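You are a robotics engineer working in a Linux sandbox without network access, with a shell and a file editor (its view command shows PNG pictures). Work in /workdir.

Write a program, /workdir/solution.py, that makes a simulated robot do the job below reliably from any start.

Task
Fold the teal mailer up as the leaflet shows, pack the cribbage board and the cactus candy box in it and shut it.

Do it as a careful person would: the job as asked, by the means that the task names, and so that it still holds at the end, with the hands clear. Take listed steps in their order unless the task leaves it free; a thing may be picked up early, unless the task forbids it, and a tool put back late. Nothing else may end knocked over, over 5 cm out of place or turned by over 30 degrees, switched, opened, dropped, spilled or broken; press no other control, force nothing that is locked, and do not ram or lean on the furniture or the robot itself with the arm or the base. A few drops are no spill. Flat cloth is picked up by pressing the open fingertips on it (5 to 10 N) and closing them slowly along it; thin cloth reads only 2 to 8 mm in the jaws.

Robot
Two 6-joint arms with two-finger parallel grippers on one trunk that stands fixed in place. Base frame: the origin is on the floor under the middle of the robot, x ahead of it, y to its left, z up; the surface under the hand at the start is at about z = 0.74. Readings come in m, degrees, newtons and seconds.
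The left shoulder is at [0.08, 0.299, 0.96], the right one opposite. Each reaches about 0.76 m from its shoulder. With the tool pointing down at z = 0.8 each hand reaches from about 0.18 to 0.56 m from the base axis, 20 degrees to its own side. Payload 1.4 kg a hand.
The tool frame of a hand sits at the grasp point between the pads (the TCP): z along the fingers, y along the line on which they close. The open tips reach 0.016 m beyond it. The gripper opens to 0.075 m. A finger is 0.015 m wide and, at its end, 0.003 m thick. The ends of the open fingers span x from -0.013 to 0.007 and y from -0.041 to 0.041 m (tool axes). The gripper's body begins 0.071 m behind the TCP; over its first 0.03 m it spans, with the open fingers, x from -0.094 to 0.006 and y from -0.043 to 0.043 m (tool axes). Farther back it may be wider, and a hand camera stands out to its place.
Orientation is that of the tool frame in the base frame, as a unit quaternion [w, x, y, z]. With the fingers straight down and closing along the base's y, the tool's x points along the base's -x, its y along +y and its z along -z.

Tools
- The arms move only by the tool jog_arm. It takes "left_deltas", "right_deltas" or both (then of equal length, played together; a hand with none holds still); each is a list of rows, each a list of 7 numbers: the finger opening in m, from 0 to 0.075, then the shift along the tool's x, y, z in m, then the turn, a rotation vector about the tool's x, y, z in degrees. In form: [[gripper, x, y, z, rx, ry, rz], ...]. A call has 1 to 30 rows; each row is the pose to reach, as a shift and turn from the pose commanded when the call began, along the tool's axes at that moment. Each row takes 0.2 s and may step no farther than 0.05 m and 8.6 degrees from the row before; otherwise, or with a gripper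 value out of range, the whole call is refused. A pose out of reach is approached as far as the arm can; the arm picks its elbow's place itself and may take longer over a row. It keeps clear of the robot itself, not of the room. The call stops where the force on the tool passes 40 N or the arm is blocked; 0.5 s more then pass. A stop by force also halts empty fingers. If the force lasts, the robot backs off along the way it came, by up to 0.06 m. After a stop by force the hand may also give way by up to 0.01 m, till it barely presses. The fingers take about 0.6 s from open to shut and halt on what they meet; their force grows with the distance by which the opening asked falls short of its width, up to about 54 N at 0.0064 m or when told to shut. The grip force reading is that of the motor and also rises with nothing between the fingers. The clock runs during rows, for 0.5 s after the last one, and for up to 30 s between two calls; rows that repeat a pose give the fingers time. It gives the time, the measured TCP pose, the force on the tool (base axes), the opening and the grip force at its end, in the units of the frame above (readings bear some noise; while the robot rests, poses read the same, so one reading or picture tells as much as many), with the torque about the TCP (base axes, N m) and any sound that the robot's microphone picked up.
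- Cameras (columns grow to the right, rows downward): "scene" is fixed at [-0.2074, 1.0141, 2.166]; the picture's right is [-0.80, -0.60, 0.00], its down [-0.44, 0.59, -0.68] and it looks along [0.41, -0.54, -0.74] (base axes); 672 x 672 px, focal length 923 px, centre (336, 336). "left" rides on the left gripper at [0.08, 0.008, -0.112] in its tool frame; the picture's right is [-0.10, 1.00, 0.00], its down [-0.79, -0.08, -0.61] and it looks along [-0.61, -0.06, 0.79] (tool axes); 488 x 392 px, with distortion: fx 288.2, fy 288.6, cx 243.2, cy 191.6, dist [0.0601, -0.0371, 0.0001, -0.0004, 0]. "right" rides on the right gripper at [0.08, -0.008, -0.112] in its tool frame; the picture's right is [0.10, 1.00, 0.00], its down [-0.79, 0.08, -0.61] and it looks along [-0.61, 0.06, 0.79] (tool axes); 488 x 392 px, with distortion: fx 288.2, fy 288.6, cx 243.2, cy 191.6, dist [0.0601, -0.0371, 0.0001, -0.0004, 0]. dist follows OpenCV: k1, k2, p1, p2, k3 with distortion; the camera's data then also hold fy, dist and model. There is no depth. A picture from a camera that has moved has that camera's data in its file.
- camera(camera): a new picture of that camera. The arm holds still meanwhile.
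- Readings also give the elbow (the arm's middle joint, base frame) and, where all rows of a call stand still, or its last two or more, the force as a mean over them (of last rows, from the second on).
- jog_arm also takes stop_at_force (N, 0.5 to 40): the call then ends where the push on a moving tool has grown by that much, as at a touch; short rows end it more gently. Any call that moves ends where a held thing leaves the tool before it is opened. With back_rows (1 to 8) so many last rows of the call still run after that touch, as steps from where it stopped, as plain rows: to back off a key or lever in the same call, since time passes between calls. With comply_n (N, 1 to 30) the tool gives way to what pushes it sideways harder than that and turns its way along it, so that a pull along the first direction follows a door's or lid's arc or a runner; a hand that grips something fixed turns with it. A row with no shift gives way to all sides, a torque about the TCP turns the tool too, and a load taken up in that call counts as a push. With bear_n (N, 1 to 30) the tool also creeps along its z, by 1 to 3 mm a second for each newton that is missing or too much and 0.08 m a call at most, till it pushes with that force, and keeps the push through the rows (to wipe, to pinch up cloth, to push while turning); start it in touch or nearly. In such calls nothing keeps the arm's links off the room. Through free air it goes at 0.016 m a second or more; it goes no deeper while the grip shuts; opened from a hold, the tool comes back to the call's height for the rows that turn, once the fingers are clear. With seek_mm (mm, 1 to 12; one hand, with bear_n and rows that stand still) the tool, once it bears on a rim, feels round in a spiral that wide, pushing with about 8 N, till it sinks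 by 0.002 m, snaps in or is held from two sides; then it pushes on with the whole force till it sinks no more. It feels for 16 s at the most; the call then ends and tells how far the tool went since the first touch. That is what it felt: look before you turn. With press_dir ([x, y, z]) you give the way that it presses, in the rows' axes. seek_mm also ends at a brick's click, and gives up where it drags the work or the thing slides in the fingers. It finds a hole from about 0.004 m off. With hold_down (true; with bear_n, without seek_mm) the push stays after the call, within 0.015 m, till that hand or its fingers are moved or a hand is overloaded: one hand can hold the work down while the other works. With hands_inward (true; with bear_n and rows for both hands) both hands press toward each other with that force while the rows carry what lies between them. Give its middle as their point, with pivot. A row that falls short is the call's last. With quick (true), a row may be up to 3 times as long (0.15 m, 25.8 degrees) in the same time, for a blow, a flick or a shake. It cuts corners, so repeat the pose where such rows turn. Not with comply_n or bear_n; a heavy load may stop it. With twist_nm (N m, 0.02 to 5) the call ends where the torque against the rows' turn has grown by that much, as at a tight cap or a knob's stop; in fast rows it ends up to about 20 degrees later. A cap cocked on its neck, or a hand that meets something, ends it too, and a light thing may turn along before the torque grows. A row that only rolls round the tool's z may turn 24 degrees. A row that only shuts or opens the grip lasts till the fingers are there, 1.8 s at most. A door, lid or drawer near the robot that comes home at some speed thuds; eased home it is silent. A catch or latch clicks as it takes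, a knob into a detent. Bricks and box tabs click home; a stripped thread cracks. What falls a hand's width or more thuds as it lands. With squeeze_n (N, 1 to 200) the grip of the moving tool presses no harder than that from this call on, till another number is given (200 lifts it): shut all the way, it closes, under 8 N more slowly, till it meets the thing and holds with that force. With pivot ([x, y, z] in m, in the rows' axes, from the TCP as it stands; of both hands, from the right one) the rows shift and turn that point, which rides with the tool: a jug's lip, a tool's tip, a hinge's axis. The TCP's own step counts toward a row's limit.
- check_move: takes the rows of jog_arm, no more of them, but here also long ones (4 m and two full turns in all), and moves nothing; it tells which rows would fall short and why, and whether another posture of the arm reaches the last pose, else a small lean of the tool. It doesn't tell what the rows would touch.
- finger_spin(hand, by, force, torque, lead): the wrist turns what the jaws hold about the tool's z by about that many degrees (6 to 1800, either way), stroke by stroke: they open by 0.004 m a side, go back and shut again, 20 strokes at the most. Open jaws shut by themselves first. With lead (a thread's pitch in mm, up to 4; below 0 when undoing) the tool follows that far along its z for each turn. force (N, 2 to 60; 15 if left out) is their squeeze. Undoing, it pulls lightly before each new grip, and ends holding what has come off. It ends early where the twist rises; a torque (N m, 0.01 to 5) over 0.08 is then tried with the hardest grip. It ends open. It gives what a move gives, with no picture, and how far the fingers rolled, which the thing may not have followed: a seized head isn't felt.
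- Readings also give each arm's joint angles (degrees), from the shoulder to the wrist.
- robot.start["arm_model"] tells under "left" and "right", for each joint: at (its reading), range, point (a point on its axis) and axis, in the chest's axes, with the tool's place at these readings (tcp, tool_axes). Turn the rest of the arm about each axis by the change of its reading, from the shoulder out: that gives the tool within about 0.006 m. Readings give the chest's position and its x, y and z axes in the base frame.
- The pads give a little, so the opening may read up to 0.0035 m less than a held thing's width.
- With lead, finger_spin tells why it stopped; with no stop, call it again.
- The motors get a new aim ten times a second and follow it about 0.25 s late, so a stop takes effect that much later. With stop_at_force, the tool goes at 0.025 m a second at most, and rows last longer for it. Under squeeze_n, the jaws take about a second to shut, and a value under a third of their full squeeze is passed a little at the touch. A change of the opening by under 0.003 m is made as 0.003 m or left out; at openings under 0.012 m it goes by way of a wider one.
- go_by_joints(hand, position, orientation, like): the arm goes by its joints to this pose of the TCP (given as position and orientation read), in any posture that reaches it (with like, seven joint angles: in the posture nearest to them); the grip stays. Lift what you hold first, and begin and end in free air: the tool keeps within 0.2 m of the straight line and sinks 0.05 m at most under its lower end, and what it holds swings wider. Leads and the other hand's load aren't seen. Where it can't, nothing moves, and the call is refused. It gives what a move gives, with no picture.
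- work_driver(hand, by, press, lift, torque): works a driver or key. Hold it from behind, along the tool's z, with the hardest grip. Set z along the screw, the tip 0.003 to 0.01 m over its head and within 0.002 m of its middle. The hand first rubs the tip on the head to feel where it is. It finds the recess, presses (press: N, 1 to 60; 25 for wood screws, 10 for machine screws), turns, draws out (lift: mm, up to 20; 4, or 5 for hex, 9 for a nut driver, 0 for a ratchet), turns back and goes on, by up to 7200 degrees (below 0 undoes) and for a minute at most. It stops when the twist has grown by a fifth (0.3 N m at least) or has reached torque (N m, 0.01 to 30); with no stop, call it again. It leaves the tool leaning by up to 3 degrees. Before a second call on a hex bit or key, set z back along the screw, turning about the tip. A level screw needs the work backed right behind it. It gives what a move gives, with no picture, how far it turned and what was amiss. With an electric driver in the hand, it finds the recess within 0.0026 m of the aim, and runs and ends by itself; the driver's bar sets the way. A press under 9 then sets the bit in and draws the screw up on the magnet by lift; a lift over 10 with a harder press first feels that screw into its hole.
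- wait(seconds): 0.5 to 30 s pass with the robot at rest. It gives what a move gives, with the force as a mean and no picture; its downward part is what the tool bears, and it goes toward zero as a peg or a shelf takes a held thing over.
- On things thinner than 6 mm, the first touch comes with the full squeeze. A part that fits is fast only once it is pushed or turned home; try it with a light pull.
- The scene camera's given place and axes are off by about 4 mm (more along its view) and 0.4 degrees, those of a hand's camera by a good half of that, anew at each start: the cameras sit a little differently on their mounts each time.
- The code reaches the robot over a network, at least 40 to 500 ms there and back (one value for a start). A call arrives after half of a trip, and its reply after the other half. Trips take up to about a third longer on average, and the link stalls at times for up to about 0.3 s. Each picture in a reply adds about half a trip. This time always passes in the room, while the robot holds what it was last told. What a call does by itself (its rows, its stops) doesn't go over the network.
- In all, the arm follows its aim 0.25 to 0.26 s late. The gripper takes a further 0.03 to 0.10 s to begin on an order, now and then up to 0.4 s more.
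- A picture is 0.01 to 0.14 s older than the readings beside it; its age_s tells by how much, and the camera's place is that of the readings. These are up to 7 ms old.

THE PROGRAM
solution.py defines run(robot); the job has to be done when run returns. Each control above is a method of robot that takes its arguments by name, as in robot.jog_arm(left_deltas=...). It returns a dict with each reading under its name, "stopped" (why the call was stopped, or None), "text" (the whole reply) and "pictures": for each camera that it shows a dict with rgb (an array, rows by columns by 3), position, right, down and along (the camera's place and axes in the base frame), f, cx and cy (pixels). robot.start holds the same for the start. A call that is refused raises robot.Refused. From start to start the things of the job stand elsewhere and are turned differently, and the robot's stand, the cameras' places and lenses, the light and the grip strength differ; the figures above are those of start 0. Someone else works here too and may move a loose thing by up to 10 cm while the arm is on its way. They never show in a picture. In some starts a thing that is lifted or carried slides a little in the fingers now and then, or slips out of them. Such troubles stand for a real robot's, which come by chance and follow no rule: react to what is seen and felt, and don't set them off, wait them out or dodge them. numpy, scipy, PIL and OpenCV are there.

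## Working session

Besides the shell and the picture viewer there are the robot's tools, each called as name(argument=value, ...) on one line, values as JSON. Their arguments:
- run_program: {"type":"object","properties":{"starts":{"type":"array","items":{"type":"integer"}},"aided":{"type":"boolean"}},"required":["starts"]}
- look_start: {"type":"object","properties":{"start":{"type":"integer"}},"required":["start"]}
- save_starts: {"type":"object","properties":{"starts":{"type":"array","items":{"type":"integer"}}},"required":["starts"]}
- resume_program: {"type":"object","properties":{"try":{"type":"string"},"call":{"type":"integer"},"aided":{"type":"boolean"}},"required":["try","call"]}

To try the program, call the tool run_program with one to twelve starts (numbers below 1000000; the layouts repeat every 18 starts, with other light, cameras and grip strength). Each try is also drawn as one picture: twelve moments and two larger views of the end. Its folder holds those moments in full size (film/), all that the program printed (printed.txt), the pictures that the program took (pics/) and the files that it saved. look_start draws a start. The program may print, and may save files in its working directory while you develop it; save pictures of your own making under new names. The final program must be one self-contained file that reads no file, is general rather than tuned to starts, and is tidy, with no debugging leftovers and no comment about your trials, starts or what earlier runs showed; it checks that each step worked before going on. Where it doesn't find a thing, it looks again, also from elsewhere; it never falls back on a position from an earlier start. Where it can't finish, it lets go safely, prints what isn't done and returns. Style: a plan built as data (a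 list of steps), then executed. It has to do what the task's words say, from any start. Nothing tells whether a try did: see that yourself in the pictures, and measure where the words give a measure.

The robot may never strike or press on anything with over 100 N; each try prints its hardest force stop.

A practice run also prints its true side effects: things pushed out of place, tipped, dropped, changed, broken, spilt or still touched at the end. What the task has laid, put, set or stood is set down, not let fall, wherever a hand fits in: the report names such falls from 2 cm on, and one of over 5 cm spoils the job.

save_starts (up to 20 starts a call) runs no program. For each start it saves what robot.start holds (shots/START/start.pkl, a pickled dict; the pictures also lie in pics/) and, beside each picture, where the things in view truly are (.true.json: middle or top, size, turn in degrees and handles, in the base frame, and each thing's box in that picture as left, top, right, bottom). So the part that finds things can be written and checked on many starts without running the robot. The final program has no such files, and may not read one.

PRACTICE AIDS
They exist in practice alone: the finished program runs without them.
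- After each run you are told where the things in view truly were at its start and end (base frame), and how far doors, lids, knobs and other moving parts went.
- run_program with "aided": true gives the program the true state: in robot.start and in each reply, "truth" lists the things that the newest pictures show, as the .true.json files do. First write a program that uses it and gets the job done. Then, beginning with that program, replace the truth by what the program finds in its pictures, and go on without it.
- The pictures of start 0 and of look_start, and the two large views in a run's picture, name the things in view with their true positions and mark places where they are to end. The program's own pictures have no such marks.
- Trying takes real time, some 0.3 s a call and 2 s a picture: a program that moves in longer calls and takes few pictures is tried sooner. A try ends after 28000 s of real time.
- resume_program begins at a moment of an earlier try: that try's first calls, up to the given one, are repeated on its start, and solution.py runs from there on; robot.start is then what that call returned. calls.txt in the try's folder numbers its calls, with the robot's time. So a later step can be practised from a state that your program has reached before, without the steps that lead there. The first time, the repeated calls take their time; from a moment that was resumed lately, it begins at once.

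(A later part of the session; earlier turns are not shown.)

```bash
cd /workdir; sed -n 200,600p src/p4.py
```

```text
    job.estimate.move_box(4, 2)
    view = job.view(hand)
    job.take_in(view)
    hand.go(shift((hand.side * 150, -35, 20)) @ hand.goal())
    rest(hand)
    if not job.find_item(item, [view], TABLE + floor):
        seek(job, item)


# ------------------------------------------------------------------------------------------------- sliding the blank

def blank_way(job, goal):
    """Places through which the blank can slide to `goal` without meeting the stand or the items."""
    start, rim = place_of(job.box), np.insert(OUTLINE[::3, 1:3], 2, 0, 1)
    goal = np.r_[goal[:2], start[2] + wrap(goal[2] - start[2])]

    def way(via):
        return np.concatenate([np.linspace(a, b, 2 + int((abs(b - a) / (15, 15, 5)).max()))[1:]
                               for a, b in ((start, via), (via, goal))])

    def cost(places):
        points = np.array([apply(lying(*place), rim) for place in places])
        gaps = [job.room.stand_distance(points) - 10, *(item.distance(points) for item in job.items.values())]
        astray = places[:, 0] - np.clip(places[:, 0], min(start[0], goal[0]) - 20, max(start[0], 460))
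        crowding = sum(shortfall(gap.min(1) / np.clip(gap[-1].min(), 5, 20)) for gap in gaps)
        return len(places) + 20 * crowding + astray @ astray / 200

    detours = job.random.normal(0, (50, 50, abs(goal[2] - start[2]) / 2), (80, 3)) * np.linspace(0, 1.5, 80)[:, None]
    return np.r_[[start], min(map(way, (start + goal) / 2 + detours), key=cost)]


def sliding_lean(hand, points):
    """A hand that slides the blank leans toward its shoulder, the more the farther it reaches."""
    inward = (hand.arm.points[0] - points)[..., :2]
    return unit(inward) * np.clip((norm(inward, axis=-1, keepdims=True) - 420) / 4, 0, 30)


def sliding_spots(job, way):
    """The spots of the blank on which the two hands can press for most of the way, and that part of the way."""
    grid = block(range(-195, 200, 26), range(-39, 260, 26), [CARD])
    spots = grid[np.min([outside(panel, grid) for name, panel in PANELS.items() if 'front' not in name], 0) < -12]
    tracks = np.array([apply(lying(*place), spots) for place in way])
    free = (tracks[..., 0] > job.room.front + 25) & (job.room.stand_distance(tracks) > 110)
    reaches = [norm((tracks - hand.arm.points[0])[..., :2], axis=2) for hand in (job.left, job.right)]
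    nearest = [282 + job.room.berth - 2.8 * sliding_lean(hand, tracks)[..., 0] for hand in (job.left, job.right)]
    left, right = (free & (reach > 220) & (reach < 540) & (tracks[..., 0] > x) for reach, x in zip(reaches, nearest))
    fits = left[:, :, None] & right[:, None] & (tracks[:, :, None, 1] - tracks[:, None, :, 1] > 190)
    counts = np.cumprod(fits, 0).sum(0)
    balance = np.minimum(cdist(spots, spots), 280) - norm(spots[:, None] + spots - 80 * Y, axis=2) / 2
    stretch = np.add.outer(*(np.maximum(reach[0] - 420, 0) for reach in reaches))
    pair = np.unravel_index((counts + (balance - stretch) / 300).argmax(), counts.shape)
    if counts[pair] < 2:
        raise Trouble('the blank is out of reach')
    return dict(zip((job.left, job.right), spots[list(pair)])), way[:counts[pair]]


def slide_blank(job):
    """Slides the blank with two fingertips toward the place where its front wall is lifted."""
    spots, way = sliding_spots(job, blank_way(job, pinch_place(job)))

    def at(hand, place, height=0):
        point = apply(lying(*place), spots[hand] + height * Z)
        return put(point, aim(180 + 10 * hand.side, *sliding_lean(hand, point)))

    def pushes(hand):
        steps = np.diff([at(hand, place)[:3, 3] for place in way], axis=0)
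        return np.r_[steps[:1], steps] / np.maximum(norm(np.r_[steps[:1], steps], axis=1), 3)[:, None] * 3.6 - 6 * Z

    for hand in spots:
        if hand.gap:
            rest(hand)
    for hand in spots:
        hand.contact = np.zeros(3)
        hand.travel(at(hand, way[0], 50), 0, ROOM)
    for hand in spots:
        hand.look(needed=True)
    way = way + np.outer(np.linspace(1, 0, len(way)), (place_of(job.box) - way[0] + 180) % 360 - 180)
    job.send(*(hand.plan(at(hand, way[0], 5), base=ROOM) for hand in spots))
    job.send(*(hand.plan(at(hand, way[0]), force=-6 * Z, base=ROOM, speed=5) for hand in spots))
    spots = {hand: np.r_[hand.point()[:2], CARD] for hand in spots}
    job.send(*(hand.plan([at(hand, place) for place in way], force=pushes(hand), base=ROOM, rows=2) for hand in spots))
    job.send(*(hand.plan(hand.at(), force=-6 * Z, base=ROOM, hold=0) for hand in spots))
    was, now = (np.array(points)[:, :2] @ (1, 1j) for points in
                (list(spots.values()), [hand.at()[:3, 3] for hand in spots]))
    spin = unit(np.diff(now) / np.diff(was))[0]
    middle = now.mean() - spin * was.mean()
    job.estimate.move_box(10, 4, (middle.real, middle.imag, np.angle(spin, deg=True)))
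    job.send(*(hand.plan(shift(70 * Z) @ hand.at(), force=NO_FORCE, base=ROOM) for hand in spots))
    job.inspect((job.left, job.right, None), {})


# ------------------------------------------------------------------------------------------------- holding the mailer

class Grip(namedtuple('Grip', 'crease x height lean camera')):
    """A way to hold the mailer, by a wall or its ear, with the fingers on its faces."""

    def at(self, angle):
        """The hand's pose when the wall stands at that angle."""
        way = 1 if self.crease == 'back' else -1
        hinge = frame(turn(X, way * (angle - 90)), (0, way * HALF_WIDTH, CARD / 2))
        return hinge @ put((self.x, 0, self.height), aim(self.camera, self.lean))


def wall_grip(side, x, height, lean):
    return Grip('front', side * x, height, side * lean, 90 - 90 * side)


def ear_grip(side):
    return Grip('back', side * 109, 37, side * 30, 90 + 90 * side)


def take_hold(hand, grip):
    job = hand.job

    def angle():
        return np.clip(job.angles[grip.crease] + 6 * (grip.crease == 'back'), 58, 90)

    hand.contact = np.zeros(3)
    hand.travel(drawn_back(grip.at(angle()), 65), 30)
    hand.look(needed=True)
    hand.go(drawn_back(grip.at(angle()), 50))
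    hand.go(grip.at(angle()), speed=18)
    hand.go(gap=0, hold=3)
    hand.grip, hand.bend = grip, angle()
    hand.contact = apply(inv(grip.at(90)), (np.clip(grip.x, -40, 40), grip.at(90)[1, 3], 0))
    if not 1 < hand.opening < 4.5:
        raise Trouble(f'the {hand.name} hand has missed the {grip.crease} wall')


def bent(hand, angle):
    """The pose in which a hand has the wall that it holds at that angle."""
    return hand.grip.at(angle) @ inv(hand.grip.at(hand.bend)) @ hand.goal()


def carry(hand, place):
    """Slides the mailer to a place by the wall in the hand, which ends upright."""
    job, start = hand.job, hand.job.box
    end = lying(*place, start[2, 3])
    hand.go(force=-1.5 * Z, hold=0)
    hand.go([blend(start, end, t) @ bent(hand, (1 - t) * hand.bend + t * 90) for t in (.25, .5, .75, 1)],
            base=ROOM, speed=14, rate=4)
    hand.bend = 90
    job.estimate.move_box(6, 3, place)
    if hand.grip.crease not in job.estimate.fixed:
        job.estimate.expect(hand.grip.crease, 90, 4)
    hand.look()


def let_go(hand):
    job, crease = hand.job, hand.grip.crease
    if hand.force.any():
        hand.go(force=NO_FORCE, hold=0)
    hand.go(gap=30, hold=2)
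    hand.grip = None
    hand.go(drawn_back(hand.goal(), 70))
    job.estimate.move_box(3, 1.5)
    if crease not in job.estimate.fixed:
        job.estimate.expect(crease, 80, 8)


def release(job, stages=(), usual=(350, 20, -90)):
    """Leaves the mailer standing free at a place that suits those stages."""
    for hand in job.hands.values():
        if hand.grip:
            carry(hand, job.best_place(usual, [[(hand, hand.goal(), NO_FORCE)], *stages], [(0, -HALF_WIDTH)]))
            let_go(hand)
            hand.look()
            rest(hand)


def station(holder, grip, usual, keys, supports=()):
    """Has one hand hold the mailer down at a place that suits the other hand's key poses and forces."""
    job, held = holder.job, (holder, grip.at(90), -5 * Z)
    if holder.grip != grip:
        release(job, [[held], [(holder, drawn_back(grip.at(80), 65), NO_FORCE)]])
        take_hold(holder, grip)
    stages = [[held, (holder.other, *key)] for key in keys]
    carry(holder, job.best_place(usual, stages, [(0, -HALF_WIDTH), *supports]))
    holder.go(force=-5 * Z, hold=0)


def tilted(pose, degrees):
    """A pose that rides with the mailer when that is tipped about the left or right edge of its base."""
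    edge, tip = np.sign(degrees) * HALF_LENGTH * X, turn(Y, degrees)
    return frame(tip, edge - tip @ edge) @ pose


def pushing(angles, name, x, y, orientation, force):
    """The pose and the force with which the shut fingertips push on a spot of a panel's outer face."""
    normal = panel_frame(angles, name)[:3, 2]
    return touch(on_panel(angles, name, x, y), orientation, normal), force * normal


def lifting(angles, name, edge, inward, reach, orientation, force):
    """The same for fingers that lie under a panel's edge, their tips `reach` beyond it."""
    axes, along = panel_frame(angles, name)[:3, :3], orientation[:, 2]
    point = on_panel(angles, name, *edge) + reach * (along if along @ axes[:, 2] < 0 else axes @ inward)
    return touch(point, orientation, axes[:, 2]), force * axes[:, 2]


def follow(hand, keys, gap=None, **options):
    """Moves a hand through key poses, each with its force."""
    hand.go([pose for pose, _ in keys], gap, [force for _, force in keys], **options)


def outcomes(crease, expected, doubt, others):
    return [{crease: (expected, doubt)}, *({crease: (angle, 10)} for angle in others)]


# ----------------------------------------------------------------------------------------------- front and back wall

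PINCH_X = -25


def heel(gap):
    """The outer face of the finger that stands on the base."""
    return (gap / 2 + 3) * Y


def on_heel(y, roll, gap, height=CARD, lean=0):
    return put((PINCH_X, y, height), aim(180, lean, roll), heel(gap))


def pinch_place(job):
    stages = [[(job.left, on_heel(-40, roll, 60), -19 * Z)] for roll in (-22, 0, 40)]
    return job.best_place((378, 60, -66), stages, [(PINCH_X, -RIM - 8)])


def is_in_place(job):
    angle = job.angles['front']
    return angle > 45 or (apart(job.box, lying(*pinch_place(job))) < ((18, 6) if angle < 5 else (45, 12))).all()


def roll_up(hand, y, rolls, gaps, lean):
    """Rolls the hand about the finger on the base while the jaws close, so that the other finger lifts the wall."""
    hand.contact = heel(gaps[0])
    for part in np.linspace(0, 1, 7)[1:].reshape(3, 2):
        widths = np.interp(part, (0, 1), gaps)
        hand.go([on_heel(y - 4 * t, np.interp(t, (0, 1), rolls), width + 2, lean=lean * t)
                 for t, width in zip(part, widths)], widths, torque=-400 * X, rate=2.5)
    y = hand.point(heel(gaps[1] + 2))[1]
    hand.go(on_heel(y, rolls[1] - 22, gaps[1] + 2), force=-8 * Z, torque=NO_FORCE, hold=0)
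    hand.go(on_heel(y + 2, rolls[1] - 22, 75), 75, hold=2)
    hand.go(on_heel(y + 4, 0, 75, CARD + 8), force=NO_FORCE)


def stand_on_base(hand, behind, force):
    y = behind + 3 - HALF_WIDTH
    hand.contact = heel(75)
    hand.go(on_heel(y, -1, 75, CARD + 4), 75)
    hand.go(on_heel(y, -1, 75), force=-force * Z, speed=5, hold=0)
    return y


def over_front_wall(job):
    """Brings the left hand over the front wall, unless it is there."""
    hand, above = job.left, on_heel(-37, -1, 75, 30)
    if (apart(hand.goal(), above) > (35, 10)).any():
        if job.right.point()[0] < 200:
            rest(job.right)
        hand.travel(shift(30 * Z) @ above, 75)
        hand.look(needed=True)
        hand.go(above)
        hand.look(needed=True)
    return hand


def pinch_flat_wall(hand):
    """One finger pushes against the flat wall's edge, while the other stands on the base."""
    def at_edge(y, z):
        return put((PINCH_X, y - RIM, z), aim(180, 0, -4), hand.contact)

    hand.contact = -37.5 * Y
    hand.go(at_edge(-6, 5), 75)
    hand.look()
    hand.go(at_edge(-6, -1), force=-2 * Z, speed=5, hold=0)
    hand.go(at_edge(9, -1), force=(0, 2, -2), speed=5)
    y, hand.contact = hand.point(heel(75))[1], 28 * Y
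    hand.go(on_heel(y, -2.3, 75), force=-19 * Z, hold=0)
    hand.go(force=(0, 5, -19), hold=0)
    hand.go(on_heel(y, -2.3, 75), 69, hold=2)
    roll_up(hand, y - 2, (-2.3, 28), (69, 61), 0)
    hand.job.estimate.move_box(0, 0, place_of(hand.job.box @ shift(6 * Y)))


def pinch_front_wall(job):
    """Lifts the front wall by its edge; each stroke leaves it standing a little higher."""
    hand = over_front_wall(job)
    angle = job.angles['front']
    if angle < 5:
        pinch_flat_wall(hand)
    else:
        y, gap = stand_on_base(hand, 11, 18), WALL * np.cos(rad(angle)) + 6
        hand.go(force=(0, 3, -18), hold=0)
        hand.go(on_heel(y - 1, -1, gap + 2), gap, hold=3)
        roll_up(hand, y - 2, (0, 40), (gap, gap - 11), -8)
    job.estimate.move_box(4, 2)
    job.inspect((hand, job.right), {'front': (angle + 11, 9)})


def raise_front_wall(job):
    """Shuts the jaws on the slanting front wall, which turns it upright."""
    hand = over_front_wall(job)
    y, gap = stand_on_base(hand, 7, 15), WALL * np.cos(rad(job.angles['front'])) + 7
    hand.go(on_heel(y, -1, gap), gap, hold=2)
    for part in np.linspace(0, 1, 7)[1:].reshape(3, 2):
        hand.go([on_heel(4.5 - HALF_WIDTH, 2 + 8 * t, gap * (1 - t) + 3) for t in part], gap * (1 - part),
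                speed=3, hold=2)
    crease, hand.contact = np.array([PINCH_X, -HALF_WIDTH, CARD / 2]), np.zeros(3)
    hand.go(put(crease, aim(180, 0, 21), 3 * Z), force=-10 * Z, torque=-400 * X, rate=2.5)
    hand.go(put(crease, aim(180), 3 * Z), force=-5 * Z, torque=NO_FORCE, rate=2.5)
    hand.go(gap=30, hold=3)
    hand.go(put(crease + 80 * Z, aim(180)), force=NO_FORCE)
    job.estimate.move_box(8, 3, place_of(job.box @ shift(5 * Y)))
    job.inspect((hand, job.right), *outcomes('front', 58, 8, [35]))


def overbend(hand, grip, usual, top, stages, supports=(), **options):
    """Bends a wall far beyond upright and waits, so that it springs back no farther than nearly upright."""
    job = hand.job
    release(job)
    take_hold(hand, grip)
    stages = [*stages, *([(hand, grip.at(angle), NO_FORCE)] for angle in (90, top))]
    carry(hand, job.best_place(usual, stages, [(0, -HALF_WIDTH), *supports]))
    poses = [bent(hand, angle) for angle in (85, *np.linspace(90, top, 5)[1:])]
    hand.go(poses[1:], rate=4, **options)
    job.wait(12)
    hand.go(poses[-2::-1], force=NO_FORCE, torque=NO_FORCE, rate=4)
    let_go(hand)
    job.estimate.move_box(5, 3)
    job.inspect((hand, hand.other), *outcomes(grip.crease, 81, 6, [60]))


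def back_wall_keys():
    """The left fingertip's way from under the tuck flap, down the lid, to the back wall's outer face."""
    keys = []
    for k, (back, lid, y, force) in enumerate([(25, 12, 0, .5), (42, 18, 0, .5), (58, 16, 195, 1), (70, 10, 150, 1),
                                               (80, 5, 103, 2.5), (102, 0, 103, 2.5)], 1):
        angles, t = {'back': back, 'lid': lid}, min(1, k / 4)
        orientation = aim(290 - 28 * t, 6 * t - 57, 34 * t - 18)
        pose, push = (pushing(angles, 'lid' if y > RIM else 'back', -60, y, orientation, force) if y else
                      lifting(angles, 'flap', (-72.6, 224), X, 26, orientation, force))
        keys.append((shift(3 * Z) @ pose, push))
    return keys


def beside_flap(x, z, y=228):
    return touch((x, y, z), aim(290, -57, -18), -Z)


def back_wall_stages(job):
    keys = [(beside_flap(-110, 4), NO_FORCE), (beside_flap(-48, 4), NO_FORCE), *back_wall_keys()[1::2]]
    return [[(job.right, wall_grip(1, 30, 5, 0).at(90), -22 * Z), (job.left, *key)] for key in keys]


def set_front_wall(job):
    overbend(job.left, wall_grip(-1, 30, 19.5, 14), (375, 60, -68), 143, back_wall_stages(job), [(30, -HALF_WIDTH)],
             force=-2 * Z, torque=-150 * X)


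def raise_back_wall(job):
    """One hand tips the blank, then presses its base down, while the other gets under the lid and sweeps it up."""
    left, right, keys = job.left, job.right, back_wall_keys()
    left.contact = np.zeros(3)
    left.travel(beside_flap(-190, 70, 215), 0)
    take_hold(right, wall_grip(1, 30, 22, 0))
    carry(right, job.best_place((375, 60, -68), back_wall_stages(job), [(30, -HALF_WIDTH)]))
    left.look()
    held = right.goal()
    if job.angles['back'] < 15:
        job.send(right.plan(tilted(held, 11), rate=3), left.plan(beside_flap(-110, 30)))
        left.go([beside_flap(-95, 4), beside_flap(-48, 4)], speed=15)
        right.go(tilted(held, 1), rate=3)
        job.estimate.move_box(4, 2, place_of(job.box @ lying(5, 0, -1, 0)))
    else:
        left.go([beside_flap(-110, 4), beside_flap(-48, 4)], speed=15)
    right.contact, right.grip = -18 * Y, None
    right.go(put((30, -33, 14), aim(0, 0, -2), right.contact), 30, hold=2)
    right.go(put((30, -33, CARD), aim(0, 0, -2), right.contact), speed=6, hold=0, learn=False)
    right.go(force=-22 * Z, hold=0)
    follow(left, keys, speed=15)
    job.wait(4)
    away = [frame(keys[-1][0][:3, :3], point) for point in ((-62, 76, 52), (-150, 135, 80))]
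    left.go(away, force=NO_FORCE, speed=20)
    right.go([put(right.point() + step, aim(0, 0, -2)) for step in ((0, -4, 10), (0, -10, 85))], 40, NO_FORCE)
    job.estimate.move_box(6, 3)
    job.estimate.expect('front', 82, 6)
    job.estimate.expect('lid', 0, 2)
    job.inspect((right, left, None), *outcomes('back', 52, 8, [0, 25]))
    rest(right)


def set_back_wall(job):
    overbend(job.left, ear_grip(-1), (380, 20, -90), 143, [])


# --------------------------------------------------------------------------------------------------- ears and wings

def between(angle, angles, values):
    return [np.interp(angle, angles, column) for column in np.transpose(values)]
```

```bash
cd /workdir; cat src/p5.py; W=220 ./lg 116_start31 125 185
```

```text
# ------------------------------------------------------------------------------------------------------------- the plan

Step = namedtuple('Step', 'name action test tries', defaults=[5])


def stands(crease, angle, slack=0):
    """The test that a crease has got to an angle and has since not sunk below it by more than `slack`."""
    def test(job):
        if job.angles[crease] >= angle:
            job.done.add((crease, angle))
        return (crease, angle) in job.done and job.angles[crease] >= angle - slack

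    return test


def item_step(words, name, action, test):
    return Step(words.format(name), lambda job: action(job, job.items[name]), lambda job: test(job, job.items[name]), 8)


def side_step(words, side, action, test):
    return Step(words, lambda job: action(job, side), lambda job: test(job, side), 6)


def side_steps(side, name):
    def ear(wall):
        folded = stands(f'{name} {wall} ear', 76, 8)
        return Step(f'fold the {name} {wall} ear in', lambda job: fold_ear(job, side, wall),
                    lambda job: is_rolled(job, side) or folded(job))

    return [ear('back'), ear('front'), side_step(f'roll the {name} side wall over', side, roll_side, is_rolled),
            side_step(f'work the {name} tab into its slot', side, seat_tab, is_seated),
            side_step(f'press the {name} tab home', side, press_tab, is_pressed)]


ITEMS = 'cribbage board', 'candy box'
PLAN = [
    Step('find the mailer and the items', survey, lambda job: 'survey' in job.done, 2),
    *(item_step('put the {} aside', name, put_aside, is_aside) for name in ITEMS),
    Step('slide the blank into place', slide_blank, is_in_place, 16),
    Step('lift the front wall', pinch_front_wall, stands('front', 40), 20),
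    Step('raise the front wall', raise_front_wall, stands('front', 52)),
    Step('make the front wall stay up', set_front_wall, stands('front', 72, 14)),
    Step('raise the back wall', raise_back_wall, stands('back', 38)),
    Step('make the back wall stay up', set_back_wall, stands('back', 70, 14)),
    *side_steps(1, 'right'),
    *side_steps(-1, 'left'),
    *(item_step('pack the {}', name, pack, lambda job, item: item.packed) for name in ITEMS),
    Step("fold the lid's left wing in", lambda job: fold_wing(job, -1), stands('left wing', 80)),
    Step("fold the lid's right wing in", lambda job: fold_wing(job, 1), stands('right wing', 80)),
    Step('bend the tuck flap', crease_flap, stands('flap', 45)),
    Step('shut the lid', shut_lid, stands('lid', 84)),
]


def clear_hands(job):
    """Sets down what the hands hold, lets go of the mailer and takes the hands away."""
    for hand in sorted(job.hands.values(), key=lambda hand: bool(hand.grip)):
        hand.go(hand.at(), force=NO_FORCE, torque=NO_FORCE, base=ROOM, learn=False)
        if hand.load:
            item, grasp = hand.load
            check_held(hand, item)
            hand.travel(shift(35 * Z) @ grasp, base=item.pose)
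            set_down(hand, item.pose)
        elif hand.grip:
            let_go(hand)
        elif hand.at()[2, 3] < TABLE + 150:
            hand.go(gap=max(hand.gap, min(hand.opening + 25, 75) * (hand.opening > 1)), hold=2)
            hand.go(drawn_back(hand.goal(), 70), speed=15)
    for hand in job.hands.values():
        rest(hand)


def recover(job):
    """Clears the hands and finds out how the mailer is now."""
    clear_hands(job)
    job.estimate.move_box(10, 5)
    unsure = [crease for crease in CREASES if job.estimate.doubt(crease) > 20]
    job.inspect((job.left, job.right, None), *({crease: (angle, 12) for crease in unsure} for angle in (0, 30, 60, 90)))


def work(job):
    """Always does the first step whose result is missing. Returns the steps that are left when one keeps failing."""
    tries = dict.fromkeys(PLAN, 0)
    while step := next((step for step in PLAN if not step.test(job)), None):
        if tries[step] == step.tries:
            break
        tries[step] += 1
        print(step.name)
        try:
            step.action(job)
        except Trouble as trouble:
            print(f'  {trouble}')
            attempt(recover, job)
    return PLAN[PLAN.index(step):] if step else []


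def attempt(action, job):
    for _ in range(3):
        try:
            return action(job)
        except Trouble as trouble:
            print(f'  {trouble}')


def run(robot):
    job = Job(robot)
    left = work(job)
    attempt(clear_hands, job)
    print('not done: ' + '; '.join(step.name for step in left) if left else 'the mailer is packed and shut')
126 roll_up |l[-30 -37 -1] e[-5 -2 -4] F[1 -4 16] g68.3/12 fr=11
128 roll_up |l[-30 -37 -2] e[-5 -2 -4] F[1 -5 16] g65.3/8 fr=22
130 roll_up |l[-30 -36 -4] e[-6 0 -5] F[1 -3 15] g61.5/0 fr=5
132 roll_up |l[-29 -40 2] e[-4 -5 -1] F[2 -1 8] g62.2/0 
134 roll_up |l[-29 -44 3] e[-4 -5 -1] F[2 1 7] g74.8/0 M[390 65 -65 0] 
136 roll_up |l[-28 -38 9] e[-3 0 -2] F[1 0 0] g75.1/0 
138 LOOK lr 247/262 l[0 -1 0] r[2 1 1] box[383 66 -64] err[-7 1 1] fr=6
  inspect fr11>6 247/262
== lift the front wall | call 138 t=144 real=109 cpu=17 chk=13 | box[383 66 -64] err[-7 1 1] fr=6
140 stand_on_base |l[-27 -38 8] e[-2 -1 1] F[-1 0 0] g75.1/0 
142 stand_on_base |l[-29 -41 -2] e[-4 -4 -5] F[1 0 18] g75.1/0 
144 pinch_front_wall |l[-30 -39 -1] e[-5 -2 -4] F[1 -4 18] g74.8/0 
146 pinch_front_wall |l[-30 -39 -1] e[-5 -2 -4] F[1 -3 17] g70.0/8 
148 roll_up |l[-30 -42 -2] e[-5 -2 -5] F[2 -2 16] g64.9/1 fr=16
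150 roll_up |l[-30 -39 -3] e[-5 0 -5] F[1 -2 14] g61.5/0 fr=6
152 roll_up |l[-30 -37 -6] e[-5 3 -6] F[1 -1 15] g57.5/0 
154 roll_up |l[-29 -40 0] e[-4 -4 -2] F[2 1 8] g58.1/0 
156 roll_up |l[-28 -47 2] e[-3 -5 -1] F[2 0 8] g74.8/0 
158 roll_up |l[-28 -41 7] e[-3 -1 -4] F[1 0 0] g75.1/0 
160 LOOK lr 247/261 l[1 -3 0] r[1 -3 0] box[386 67 -64] err[-6 0 1] fr=6
  inspect fr17>6 250/262
== lift the front wall | call 160 t=164 real=122 cpu=18 chk=15 | box[386 67 -64] err[-6 0 1] fr=6
162 stand_on_base |l[-24 -38 6] e[1 -1 -1] F[0 0 0] g75.1/0 
164 stand_on_base |l[-29 -43 -2] e[-4 -6 -5] F[1 0 16] g75.1/0 
166 pinch_front_wall |l[-30 -40 -2] e[-5 -3 -5] F[1 -3 16] g74.8/0 
168 pinch_front_wall |l[-30 -39 -1] e[-5 -3 -4] F[1 -3 14] g70.7/12 
170 roll_up |l[-30 -42 -2] e[-5 -2 -5] F[1 -2 14] g66.0/2 M[394 68 -65 0] fr=17
172 roll_up |l[-30 -41 -3] e[-5 -1 -5] F[2 -3 13] g62.6/0 fr=6
174 roll_up |l[-30 -39 -5] e[-5 1 -6] F[1 -2 14] g58.5/0 
176 roll_up |l[-29 -42 0] e[-4 -4 -2] F[1 0 7] g59.2/0 
178 roll_up |l[-29 -48 2] e[-4 -5 -2] F[2 0 6] g74.8/0 
180 roll_up |l[-25 -42 11] e[0 0 0] F[2 -1 0] g75.1/0 
182 LOOK lr 249/262 l[1 -3 0] r[1 -3 0] box[388 69 -65] err[-7 0 0] fr=7
  inspect fr17>7 249/261
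== lift the front wall | call 182 t=185 real=135 cpu=19 chk=17 | box[388 69 -65] err[-7 0 0] fr=7
184 stand_on_base |l[-24 -37 8] e[1 0 1] F[0 0 0] g75.1/0 
```

```bash
cd /workdir; grep -n "^==" runs/116_start31/log.txt | head -40; echo; W=220 ./lg 116_start31 95 126; echo; W=220 ./lg 116_start31 380 450
```

```text
2:== find the mailer and the items | call 0 t=0 real=0 cpu=1 chk=0 | box[0 0 0] err[-426 79 61] 
13:== put the cribbage board aside | call 17 t=19 real=18 cpu=5 chk=1 | box[420 -80 -61] err[-6 -1 0] 
27:== put the candy box aside | call 39 t=49 real=42 cpu=9 chk=4 | box[420 -80 -61] err[-6 -1 0] 
41:== slide the blank into place | call 61 t=70 real=55 cpu=11 chk=6 | box[420 -80 -61] err[-6 -1 0] 
56:== slide the blank into place | call 84 t=95 real=75 cpu=13 chk=8 | box[389 20 -63] err[-7 -0 0] 
69:== lift the front wall | call 103 t=111 real=89 cpu=15 chk=10 | box[376 63 -64] err[-8 1 -0] 
91:== lift the front wall | call 138 t=144 real=109 cpu=17 chk=13 | box[383 66 -64] err[-7 1 1] fr=6
105:== lift the front wall | call 160 t=164 real=122 cpu=18 chk=15 | box[386 67 -64] err[-6 0 1] fr=6
119:== lift the front wall | call 182 t=185 real=135 cpu=19 chk=17 | box[388 69 -65] err[-7 0 0] fr=7
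133:== lift the front wall | call 204 t=207 real=151 cpu=20 chk=19 | box[391 72 -65] err[-7 1 0] fr=7
147:== lift the front wall | call 226 t=228 real=165 cpu=22 chk=21 | box[393 73 -65] err[-7 1 0] fr=8
161:== lift the front wall | call 248 t=249 real=180 cpu=23 chk=23 | box[395 75 -65] err[-7 1 0] fr=8
175:== lift the front wall | call 270 t=269 real=194 cpu=24 chk=25 | box[398 77 -65] err[-7 1 0] fr=8
189:== lift the front wall | call 292 t=290 real=207 cpu=25 chk=27 | box[401 79 -65] err[-7 1 -0] fr=8
203:== lift the front wall | call 314 t=311 real=220 cpu=26 chk=29 | box[403 81 -65] err[-8 1 1] fr=9
217:== lift the front wall | call 336 t=332 real=235 cpu=27 chk=31 | box[406 83 -65] err[-7 2 1] fr=8
231:== lift the front wall | call 358 t=354 real=248 cpu=28 chk=33 | box[410 85 -65] err[-7 1 1] fr=8
245:== lift the front wall | call 380 t=375 real=262 cpu=29 chk=35 | box[413 87 -65] err[-8 2 1] fr=8
259:== slide the blank into place | call 402 t=396 real=275 cpu=30 chk=37 | box[416 88 -65] err[-7 1 1] fr=10
273:== lift the front wall | call 423 t=417 real=290 cpu=33 chk=38 | box[375 61 -64] err[-7 1 0] fr=10
292:== lift the front wall | call 453 t=447 real=308 cpu=34 chk=41 | box[380 63 -64] err[-7 -1 0] fr=22
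307:== lift the front wall | call 477 t=469 real=325 cpu=35 chk=43 | box[383 65 -64] err[-7 -1 1] fr=30
321:== lift the front wall | call 499 t=491 real=340 cpu=36 chk=45 | box[387 68 -64] err[-6 -0 1] fr=39
335:== raise the front wall | call 521 t=512 real=355 cpu=37 chk=47 | box[386 68 -64] err[-6 0 1] fr=46
349:== make the front wall stay up | call 543 t=534 real=371 cpu=38 chk=49 | box[397 75 -64] err[-6 0 1] fr=59
366:== raise the back wall | call 568 t=575 real=402 cpu=41 chk=52 | box[379 64 -68] err[-6 1 0] fr=82
391:== make the back wall stay up | call 609 t=632 real=440 cpu=46 chk=56 | box[379 54 -68] err[-7 1 1] fr=81 ba=48 rfe=-2
408:== fold the right back ear in | call 634 t=675 real=471 cpu=48 chk=59 | box[390 19 -95] err[-6 0 1] fr=81 ba=79 rfe=-2
430:== fold the right front ear in | call 671 t=732 real=528 cpu=57 chk=68 | box[343 -34 -98] err[-7 0 0] fr=91 ba=61 rbe=90
447:== roll the right side wall over | call 697 t=772 real=574 cpu=64 chk=76 | box[371 -25 -78] err[-7 1 0] fr=89 ba=64 rfe=93 rbe=90
495:== press the right tab home | call 776 t=857 real=652 cpu=74 chk=89 | box[360 57 -96] err[-7 2 0] fr=80 ba=87 li=3(0) lbe=4 rfe=92 rbe=88 ro=89 rt=77(75) ri=105
507:== fold the left back ear in | call 792 t=878 real=677 cpu=78 chk=93 | box[360 57 -96] err[-7 2 0] fr=88 ba=87 li=3(0) lbe=4 rfe=90 rbe=90 ro=89 rt=88(85) ri=91(95)
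538:== fold the left front ear in | call 841 t=941 real=746 cpu=87 chk=104 | box[380 49 -92] err[-6 2 0] fr=89 ba=88 li=3(0) lbe=89 rfe=90 rbe=90 ro=89 rt=88(85) ri=91(95)
555:== roll the left side wall over | call 867 t=977 real=786 cpu=91 chk=109 | box[382 48 -101] err[-6 3 1] fr=89 ba=88 li=4(0) lfe=88 lbe=89 rfe=90 rbe=90 ro=89 rt=88(85) ri=91(95)
593:== press the left tab home | call 931 t=1041 real=857 cpu=93 chk=119 | box[377 31 -94] err[-5 1 1] fr=89 ba=88 lfe=90 lbe=90 lo=89 lt=88(81) li=91(98) rfe=90 rbe=90 ro=89 rt=87(84) ri=91(95)
613:== pack the cribbage board | call 961 t=1075 real=881 cpu=97 chk=122 | box[341 38 -86] err[-6 2 -0] fr=89 ba=88 li=2 lfe=90 lbe=90 lo=89 lt=88(91) li=91(88) rfe=90 rbe=90 ro=89 rt=87(84) ri=91(95)
633:== pack the candy box | call 992 t=1109 real=903 cpu=100 chk=125 | box[339 35 -86] err[-4 -0 1] fr=89 ba=88 li=2(-0) lfe=90 lbe=90 lo=89 lt=88(91) li=91(88) rfe=90 rbe=90 ro=89 rt=87 ri=91(95)
653:== fold the lid's left wing in | call 1023 t=1141 real=922 cpu=101 chk=128 | box[338 36 -87] err[-5 1 -1] fr=89 ba=88 li=2(-0) lfe=90 lbe=90 lo=89 lt=88(91) li=91(88) rfe=90 rbe=90 ro=89 rt=87 ri=91(95)
675:== fold the lid's right wing in | call 1058 t=1191 real=977 cpu=108 chk=136 | box[329 76 -114] err[-7 2 0] fr=89 ba=88 lfe=90 lbe=90 lo=89 lt=87(91) li=91(88) lw=91 rfe=90 rbe=90 ro=89 rt=87 ri=91(95)
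706:== bend the tuck flap | call 1107 t=1258 real=1048 cpu=118 chk=148 | box[330 -83 -67] err[-5 1 0] fr=89 ba=89 lfe=90 lbe=90 lo=90 lt=87(91) li=91(88) lw=92 rfe=90 rbe=90 ro=90 rt=86 ri=91(95) rw=92

96 slide_blank |l[-167 107 2] e[-11 2 -1] F[0 -3 4] |r[67 -33 2] e[-7 5 -1] F[2 -2 6] M[384 62 -64 0] 
98 slide_blank |l[-167 107 2] e[0 -1 0] F[1 1 5] |r[68 -33 2] e[1 0 0] F[0 -2 6] 
100 slide_blank |l[-121 91 74] e[0 1 2] F[1 2 0] |r[116 -38 74] e[-3 2 2] F[0 0 -1] 
103 LOOK lrs 422/457 l[-3 3 0] r[-5 2 0] box[376 63 -64] err[-8 1 0] 
  inspect  422/457
== lift the front wall | call 103 t=111 real=89 cpu=15 chk=10 | box[376 63 -64] err[-8 1 0] 
105 rest |r[294 -240 191] e[-3 1 1] F[0 1 0] 
107 over_front_wall |l[-22 -77 58] e[3 0 -2] F[1 1 -1] g75.1/0 
108 LOOK l 100/110 l[1 0 -1] box[377 62 -64] err[-7 0 0] 
110 over_front_wall |l[-24 -76 30] e[1 1 1] F[-1 1 1] g75.1/0 
111 LOOK l 80/98 l[1 1 1] box[377 63 -64] err[-7 1 0] 
113 pinch_flat_wall |l[-27 -120 7] e[-2 1 2] F[1 1 0] g75.1/0 
114 LOOK l 70/75 l[0 0 0] box[377 63 -64] err[-7 1 0] 
116 pinch_flat_wall |l[-28 -121 0] e[-3 0 1] F[1 0 5] g74.8/0 
118 pinch_flat_wall |l[-30 -110 0] e[-5 -4 1] F[-1 -2 4] g75.1/0 
120 pinch_flat_wall |l[-29 -50 -2] e[-4 -5 -4] F[1 0 17] g75.1/0 
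122 pinch_flat_wall |l[-30 -47 -1] e[-5 -2 -4] F[2 -5 16] g75.1/0 
124 pinch_flat_wall |l[-31 -46 -1] e[-6 -2 -3] F[1 -5 15] g70.0/7 M[387 64 -65 0] 
126 roll_up |l[-30 -37 -1] e[-5 -2 -4] F[1 -4 16] g68.3/12 fr=11

380 LOOK lr 250/261 l[1 -4 0] r[1 -3 0] box[413 87 -65] err[-8 2 1] fr=8
  inspect fr19>8 250/261
== lift the front wall | call 380 t=375 real=262 cpu=29 chk=35 | box[413 87 -65] err[-8 2 1] fr=8
382 stand_on_base |l[-24 -37 9] e[1 0 2] F[1 0 0] g75.1/0 
384 stand_on_base |l[-29 -43 -3] e[-4 -6 -6] F[2 0 17] g75.1/0 
386 pinch_front_wall |l[-30 -41 -3] e[-5 -3 -6] F[1 -4 16] g74.8/0 
388 pinch_front_wall |l[-30 -40 -2] e[-5 -3 -5] F[2 -2 15] g70.7/12 
390 roll_up |l[-30 -43 -2] e[-5 -3 -5] F[3 -3 14] g65.6/1 fr=23
392 roll_up |l[-30 -41 -4] e[-5 -1 -6] F[1 -2 14] g59.5/0 fr=9
394 roll_up |l[-29 -40 -6] e[-4 1 -6] F[1 -3 15] g59.2/0 
396 roll_up |l[-28 -41 -1] e[-3 -3 -2] F[1 0 6] g56.1/0 
398 roll_up |l[-28 -49 2] e[-3 -5 -2] F[1 1 6] g74.8/0 M[423 87 -66 0] 
400 roll_up |l[-26 -43 10] e[-1 0 -1] F[-1 1 0] g75.1/0 
402 LOOK lr 250/263 l[1 -3 0] r[1 -2 0] box[416 88 -65] err[-7 1 1] fr=10
  inspect fr19>10 250/263
== slide the blank into place | call 402 t=396 real=275 cpu=30 chk=37 | box[416 88 -65] err[-7 1 1] fr=10
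404 rest |l[-287 -9 188] e[1 -2 -2] F[1 0 0] g75.1/0 
406 slide_blank |l[-117 98 55] e[0 7 3] F[0 0 1] 
408 slide_blank |r[119 -40 55] e[2 -1 3] F[-1 -1 0] 
409 LOOK l 119/142 l[-2 0 2] box[416 88 -66] err[-7 1 0] fr=10
410 LOOK r 144/147 r[0 0 0] box[416 88 -66] err[-7 1 0] fr=10
412 slide_blank |l[-117 90 9] e[0 -1 2] F[-1 -1 1] |r[115 -39 8] e[-2 0 0] F[0 1 0] 
414 slide_blank |l[-118 88 1] e[-1 -3 -1] F[1 0 8] |r[115 -41 3] e[-2 -2 0] F[1 1 10] 
416 slide_blank |l[-113 29 3] e[-4 -14 0] F[1 4 5] |r[126 -93 3] e[2 -5 1] F[1 3 8] M[383 61 -64 0] 
418 slide_blank |l[-112 30 3] e[0 1 0] F[1 2 4] |r[126 -90 3] e[0 3 0] F[1 1 6] 
420 slide_blank |l[-117 90 74] e[2 2 0] F[1 1 0] |r[116 -39 73] e[0 2 -1] F[0 1 -1] 
423 LOOK lrs 404/442 l[2 -6 -1] r[1 -5 0] box[375 61 -64] err[-7 1 0] fr=10
  inspect  404/442
== lift the front wall | call 423 t=417 real=290 cpu=33 chk=38 | box[375 61 -64] err[-7 1 0] fr=10
425 rest |r[294 -241 192] e[0 0 3] F[0 1 0] 
427 over_front_wall |l[-28 -79 56] e[-2 -1 -4] F[1 1 0] g74.8/0 
428 LOOK l 105/119 l[0 -1 0] box[375 61 -64] err[-7 1 0] fr=10
430 over_front_wall |l[-24 -78 29] e[1 0 0] F[0 1 1] g74.8/0 
431 LOOK l 80/97 l[1 0 1] box[375 61 -64] err[-7 1 0] fr=10
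433 stand_on_base |l[-24 -38 5] e[1 0 -2] F[1 0 0] g74.8/0 
435 stand_on_base |l[-26 -41 -1] e[-1 -3 -4] F[2 1 15] g75.1/0 
437 pinch_front_wall |l[-27 -38 0] e[-2 -1 -3] F[2 -2 14] g74.8/0 
439 pinch_front_wall |l[-27 -38 0] e[-2 -2 -3] F[1 -2 14] g69.0/7 
441 roll_up |l[-27 -41 -1] e[-2 -1 -3] F[2 -3 12] g64.3/2 fr=25
443 roll_up |l[-27 -39 -2] e[-2 1 -3] F[2 -3 13] g61.5/2 M[386 62 -64 0] fr=35
445 roll_up |l[-27 -38 -3] e[-2 2 -3] F[2 -2 14] g58.5/14 fr=47
447 roll_up |l[-27 -43 2] e[-2 -5 0] F[1 -1 8] g57.1/6 fr=25
449 roll_up |l[-27 -48 4] e[-2 -5 0] F[0 0 5] g74.8/0 fr=20
```

```bash
cd /workdir; for d in runs/11[56]_start*; do echo $d $(grep -A0 "^== lift the front wall\|^== raise the front wall" $d/log.txt | sed -e 's/.*fr=\([0-9]*\).*/\1/' -e 's/^==.*/0/' | tr '\n' ' '); done
```

```text
runs/115_start18 0 -- 7 -- 15 -- 26 -- 35 -- 44
runs/115_start19 0 -- 2 -- 10 -- 23 -- 32 -- 40
runs/115_start20 0 -- 10 -- 24 -- 39 -- 46
runs/115_start21 0 -- 6 -- 8 -- 18 -- 22 -- 33 -- 40
runs/115_start23 0 -- 2 -- 12 -- 24 -- 34 -- 43
runs/115_start27 0 -- 8 -- 20 -- 31 -- 40 -- 46
runs/115_start29 0 -- 2 -- 10 -- 24 -- 39 -- 47
runs/115_start30 0 -- 10 -- 22 -- 32 -- 40
runs/116_start22 0 -- 6 -- 19 -- 29 -- 29 -- 41 -- 42
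runs/116_start24 0 -- 10 -- 23 -- 34 -- 44
runs/116_start25 0 -- 0 -- 10 -- 24 -- 33 -- 42
runs/116_start26 0 -- 6 -- 21 -- 34 -- 43
runs/116_start28 0 -- 0 -- 7 -- 22 -- 33 -- 42
runs/116_start31 0 -- 6 -- 6 -- 7 -- 7 -- 8 -- 8 -- 8 -- 8 -- 9 -- 8 -- 8 -- 8 -- 10 -- 22 -- 30 -- 39 -- 46
runs/116_start37 0 -- 3 -- 3 -- 7 -- 22 -- 33 -- 42
runs/116_start45
```

```bash
cd /workdir; cat src/h_press.py; cat src/build.py | head -60; sed -n 1,30p src/p4.py; grep -n "^WALL\|^RIM\|HALF_WIDTH *=\|^HALF\|^CARD" src/p*.py
```

```text
def _hook(job):
    hand, side = job.right, 1
    def rep(tag):
        t = _ta(); _log(f"   >> {tag} {_f(hand.point())} outer {t['right outer']:.1f} top {t['right top']:.1f} inner {t['right inner']:.1f}")
    def over(z, x=80, y=0): return put((side * x, y, z), hand.aim(180, 0, -20))
    hand.contact = np.zeros(3)
    hand.travel(over(105), 0); hand.look(); rep('above')
    hand.go(over(80)); hand.go(over(68), speed=6, hold=0, learn=False)
    for f in (8, 14, 20, 26):
        hand.go(force=-f * Z, hold=2); rep(f'{f}')
    hand.go(over(110), force=NO_FORCE); rep('up')
DEV['hook'] = _hook
import sys
s=''.join(open(f'/workdir/src/p{k}.py').read() for k in(1,2,3,4,5))
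if sys.argv[1:]:
    s+=open('/workdir/src/devwrap.py').read()
    if len(sys.argv)>2: s+=f'DEV.update({sys.argv[2]})\n'
    if len(sys.argv)>3: s+=open(sys.argv[3]).read()
compile(s,'solution.py','exec'); open('/workdir/solution.py','w').write(s); print(len(s.splitlines()),'lines')


# ------------------------------------------------------------------------------------------------- finding the things

NO_FORCE = np.zeros(3)
ASIDE = 335


def rest(hand):
    hand.travel(rest_pose(hand), base=ROOM)


def outlooks(hand):
    """Poses from which a hand's camera sees its half of the table."""
    return [put((x, -310 * hand.side, TABLE + 190), aim(-camera * hand.side, lean))
            for x, camera, lean in ((330, 110, 0), (430, 180, -20), (290, 180, 0), (330, 250, 0), (330, 65, 0))]


def look_around(job, search, hands):
    """Takes pictures from more and more places until `search` finds in them what it seeks."""
    views = []
    for stops in zip(*map(outlooks, hands)):
        for hand, pose in zip(hands, stops):
            hand.travel(pose, base=ROOM)
        views += [job.view(hand) for hand in (*hands, None)]
        if search(views):
            return True
    return False


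src/p1.py:107:CARD = 3.0
src/p1.py:108:HALF_LENGTH, HALF_WIDTH, WALL = 88.3, 51.5, 63.1
src/p1.py:109:RIM = HALF_WIDTH + WALL
```

```bash
cd /workdir; ls src; cat src/dev*.py | head -150
```

```text
build.py
devwrap.py
dry.py
ed.py
h_fix.py
h_press.py
h_probe.py
h_tab.py
p1.py
p2.py
p3.py
p4.py
p5.py
replay.py
t_mask.py
t_survey.py


# ======================================================================================== DEV WRAPPER (never in the final)
import os as _os, pickle as _pk, sys as _sys, glob as _glob, time as _time, traceback as _tb, copy as _copy
np.set_printoptions(precision=1, suppress=True, linewidth=220)
DEV = dict(stop=None, verbose=True, views=True, hook=None)
_S = dict(truth={}, n=0, shown={}, log=None, M=None, nview=0)
_TN = {'front': 'front wall', 'back': 'back wall', 'lid': 'lid', 'flap': 'tuck flap'}
for _s in ('left ', 'right '):
    _TN.update({_s + a: _s + b for a, b in (('front ear', 'front ear'), ('back ear', 'back ear'), ('outer', 'outer wall'),
                                            ('top', 'wall top'), ('inner', 'inner wall'), ('wing', 'lid wing'))})
_SH = {c: ''.join(w[0] for w in c.split()) if ' ' in c else c[:2] for c in CREASES}
def _f(v, k=0): return '[' + ' '.join(f'{a:.{k}f}' for a in v) + ']'
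def _log(t):
    _S['log'].write(t + '\n'); _S['log'].flush()
def _ta(): return {c: _S['truth']['teal mailer ' + n]['now'] for c, n in _TN.items() if 'teal mailer ' + n in _S['truth']}
def _tp(n):
    t = _S['truth'].get(n)
    return None if t is None else np.r_[1000 * np.array(t['centre'][:2]), t['yaw']]
def _state(job):
    t = _tp('teal mailer'); o = 'box' + _f(place_of(job.box))
    if t is not None:
        d = place_of(job.box) - t; d[2] = wrap(2 * d[2]) / 2; o += ' err' + _f(d)
    ta = _ta()
    return o + ' ' + ' '.join(f"{_SH[c]}={a:.0f}" + (f"({ta[c]:.0f})" if c in ta and abs(ta[c] - a) > 2.5 else '') for c, a in job.angles.items() if abs(a) > 2 or abs(ta.get(c, 0)) > 2)
def _caller():
    f = _sys._getframe(2)
    while f.f_code.co_name in ('go', 'play', 'send', 'call', '_send', '_call', 'follow', 'travel', 'look', '_look', 'run', '<genexpr>', '<listcomp>', 'view', '_view', '_inspect', 'inspect', '<lambda>'): f = f.f_back
    return f'{f.f_code.co_name}:{f.f_lineno}'
_call0, _send0, _view0, _take0, _insp0, _item0, _best0, _fit0 = Job.call, Job.send, Job.view, Job.take_in, Job.inspect, Job.find_item, Job.best_place, Job.fit
def _call(job, tool, **k):
    _S['n'] += 1; t0 = _time.time()
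    r = _call0(job, tool, **k)
    if tool == 'check_move':
        _S['tc'] = _S.get('tc', 0) + _time.time() - t0
        if 'every row is in reach' not in r['text']: _log('    CHECK ' + r['text'][:300])
        if not _S.get('ck1'): _S['ck1'] = 1; _log('    CHECK1 ' + str({a: str(b)[:80] for a, b in r.items()})[:600])
        return r
    for t in r.get('truth', []): _S['truth'][t['name']] = t
    ex = {a: b for a, b in r.items() if not a.startswith(('left_', 'right_', 'chest')) and a not in ('text', 'time', 'truth', 'pictures') and b and 'joints allow' not in a and 'stops so far' not in a}
    if ex: _log(f"    ! {str(ex)[:260]}")
    return r
def _send(job, *plans):
    rec = {}
    for hand, rows, learn in plans:
        q = hand.joints(); qs = []
        for pose, _ in [(hand.sent, 0)] + rows: q = hand.arm.solve(pose, q)[0]; qs.append(q)
        rec[hand] = dict(side=hand.side, n=_S['n'], cmd=np.array(qs), q0=hand.joints(), target=hand.target, heading=hand.heading, sag=hand.sag, snag=hand.snag, learn=learn, force=hand.force, grip=bool(hand.grip), load=bool(hand.load), who=_caller())
    try:
        _send0(job, *plans)
        with open('moves.pkl', 'ab') as f:
            for hand, r in rec.items(): _pk.dump(dict(r, q=hand.joints(), n1=_S['n'], F=job.reading[hand.name + '_wrist_force'], T=job.reading[hand.name + '_torque']), f)
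    finally:
        o = f"  {_S['n']} {_caller()}"
        for hand, _, _ in plans:
            p = hand.point(hand.contact); e = p - apply(hand.goal(), hand.contact)
            o += f" |{hand.name[0]}{_f(p)} e{_f(e)} F{_f(job.box[:3, :3].T @ job.reading[hand.name + '_wrist_force'])}"
            if rec[hand]['load']: o += f" top{max(p[2, 3] for p, _ in [r for h, rs, _ in plans if h is hand for r in rs]) - TABLE:.0f}"
            if hand.opening > 1 or hand.gap: o += f" g{hand.opening:.1f}/{job.reading[hand.name + '_finger_force']:.0f}"
            if hand.joint_margin(hand.joints()) < 3: o += ' Q' + _f(np.degrees(hand.joints()))
        t = _tp('teal mailer')
        if t is not None:
            t = np.r_[t, _S['truth']['teal mailer']['tilt']]
            if _S['M'] is None or (abs(t - _S['M']) > 2.5).any(): o += ' M' + _f(t); _S['M'] = t
        ch = {c: a for c, a in _ta().items() if abs(a - _S['shown'].get(c, 0)) > 2.5}; _S['shown'].update(ch)
        _log(o + ' ' + ' '.join(f'{_SH[c]}={a:.0f}' for c, a in ch.items()))
def _view(job, hand=None, reply=None):
    v = _view0(job, hand, reply); v.n = _S['n']; return v
def _dump(job, kind, views, **k):
    if not DEV['views']: return
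    _S['nview'] += 1; vs = []
    for v in views:
        v = _copy.copy(v); v.rgb = np.uint8(v.rgb); v.hand = v.hand and v.hand.side; vs.append(v.__dict__)
    _os.makedirs('looks', exist_ok=True)
    with open(f"looks/{_S['n']:03d}_{kind}.pkl", 'wb') as f: _pk.dump(dict(job=_pack(job), views=vs, truth=dict(_S['truth']), **k), f)
def _fit(job, views, est):
    r = _fit0(job, views, est); _S['fit'] = r[1:]; _S.setdefault('fits', []).append(r); return r
def _take(job, *views):
    before = [h.point() for h in job.hands.values()]
    if len(views) == 1: _dump(job, 'look', views)
    ok = _take0(job, *views)
    d = ' '.join(h.name[0] + _f(h.point() - b) for h, b in zip(job.hands.values(), before) if any(v.hand is h for v in views))
    _log(f"  {_S['n']} LOOK {''.join(v.hand.name[0] if v.hand else 's' for v in views)} {'' if ok else 'BAD '}{_S['fit'][0]:.0f}/{_S['fit'][1]:.0f} {d} {_state(job)}")
    return ok
def _inspect(job, hands, *outs):
    _S['fits'] = []; seen = []
    def v(job, hand=None, reply=None):
        seen.append(_view(job, hand, reply))
        if len(seen) == len(hands): _dump(job, 'inspect', seen, outcomes=outs)
        return seen[-1]
    Job.view = v
    try: _insp0(job, hands, *outs)
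    finally:
        Job.view = _view
        _log('    inspect ' + ' | '.join(' '.join(f'{_SH[c]}{b[0]:.0f}>{r[0].angles[c]:.0f}' for c, b in o.items()) + f' {r[1]:.0f}/{r[2]:.0f}' for o, r in zip(outs, _S['fits'])))
def _item(job, item, views, floor=TABLE):
    _dump(job, 'item' + item.name[1], views[-12:], name=item.name, floor=floor)
    ok = _item0(job, item, views, floor); t = _tp('cribbage board' if 'board' in item.name else 'cactus candy box')
    o = f"  {_S['n']} ITEM {item.name[:5]} {len(views)}v " + (_f(item.place) if ok else 'NOT FOUND')
    if t is not None:
        d = (item.place if ok else 0) - t; d[2] = wrap(2 * d[2]) / 2; o += ' err' + _f(d)
    _log(o); return ok
def _best(job, usual, stages, supports=()):
    p = _best0(job, usual, stages, supports)
    if _caller().split(':')[0] != 'pinch_place': _log(f'    place {_f(p)} usual {usual} strain {job.strain(lying(*p), stages):.2f}')
    return p
Job.call, Job.send, Job.view, Job.take_in, Job.inspect, Job.find_item, Job.best_place, Job.fit = _call, _send, _view, _take, _inspect, _item, _best, _fit
def _pack(job):
    h = {s: {k: (tuple(v) if k == 'grip' and v else (v[0].name, v[1]) if k == 'load' and v else v) for k, v in hand.__dict__.items() if k not in ('job', 'arm')} for s, hand in job.hands.items()}
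    return _copy.deepcopy(dict(hands=h, arms={s: hand.arm.__dict__ for s, hand in job.hands.items()}, est=job.estimate.__dict__, room=job.room.__dict__, done=job.done, n=_S['n'], truth=_S['truth'],
                items={n: {k: v for k, v in i.__dict__.items() if k != 'colour'} for n, i in job.items.items()},
                reading={k: v for k, v in job.reading.items() if k not in ('pictures', 'arm_model', 'truth')}))
def _unpack(d, robot):
    class R: start = _pk.load(open('/workdir/shots/0/start.pkl', 'rb'))
    job = Job(R); job.robot = robot; job.reading = d['reading']; job.done = d['done']
    job.estimate.__dict__.update(d['est']); job.room.__dict__.update(d['room'])
    for n, i in d['items'].items(): job.items[n].__dict__.update(i)
    for s, h in d['hands'].items():
        hand = job.hands[s]; hand.__dict__.update(h); hand.arm.__dict__.update(d['arms'][s])
        if hand.grip: hand.grip = Grip(*hand.grip)
        if hand.load: hand.load = job.items[hand.load[0]], hand.load[1]
    _S['n'] = d['n']; _S['truth'] = d['truth']
    return job
def _key(r): return np.r_[r['time'], r['left_joint angles'], r['right_joint angles']]
class _Stop(BaseException): pass
def ckpt(job, name):
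    _os.makedirs('/workdir/ck2', exist_ok=True)
    with open(f"/workdir/ck2/{job.reading['time']:08.1f}_{_os.getpid()}_{int(_time.time())}.pkl", 'wb') as f: _pk.dump(_pack(job), f)
    _log(f"== {name} | call {_S['n']} t={job.reading['time']:.0f} real={_time.time() - _S['t0']:.0f} cpu={_time.process_time():.0f} chk={_S.get('tc', 0):.0f} | {_state(job)}")
def _wrap(step):
    def action(job):
        ckpt(job, step.name)
        if DEV['stop'] and DEV['stop'] in step.name: raise _Stop
        try: step.action(job)
        except Trouble as t:
            _log(f'  TROUBLE {t}')
            _S['troubles'] = _S.get('troubles', 0) + 1
            if _S['troubles'] >= DEV.get('halt', 99): raise _Stop
            raise
    return step._replace(action=action)
PLAN = [_wrap(s) for s in PLAN]
_print = print
def print(*a): _log('# ' + ' '.join(map(str, a)))
def run(robot):
    _S['log'] = open('log.txt', 'w'); _S['t0'] = _time.time()
    if robot.start['time'] > 1:
        t = robot.start['time']; fs = [f for f in _glob.glob('/workdir/ck2/*.pkl') if abs(float(_os.path.basename(f).split('_')[0]) - t) < 3]
        ds = [_pk.load(open(f, 'rb')) for f in sorted(fs, key=_os.path.getmtime)]
        d = min(ds, key=lambda d: abs(_key(d['reading']) - _key(robot.start)).sum())
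        _log(f"resumed at {d['n']} mismatch {abs(_key(d['reading']) - _key(robot.start)).sum():.1f}"); job = _unpack(d, robot)
```

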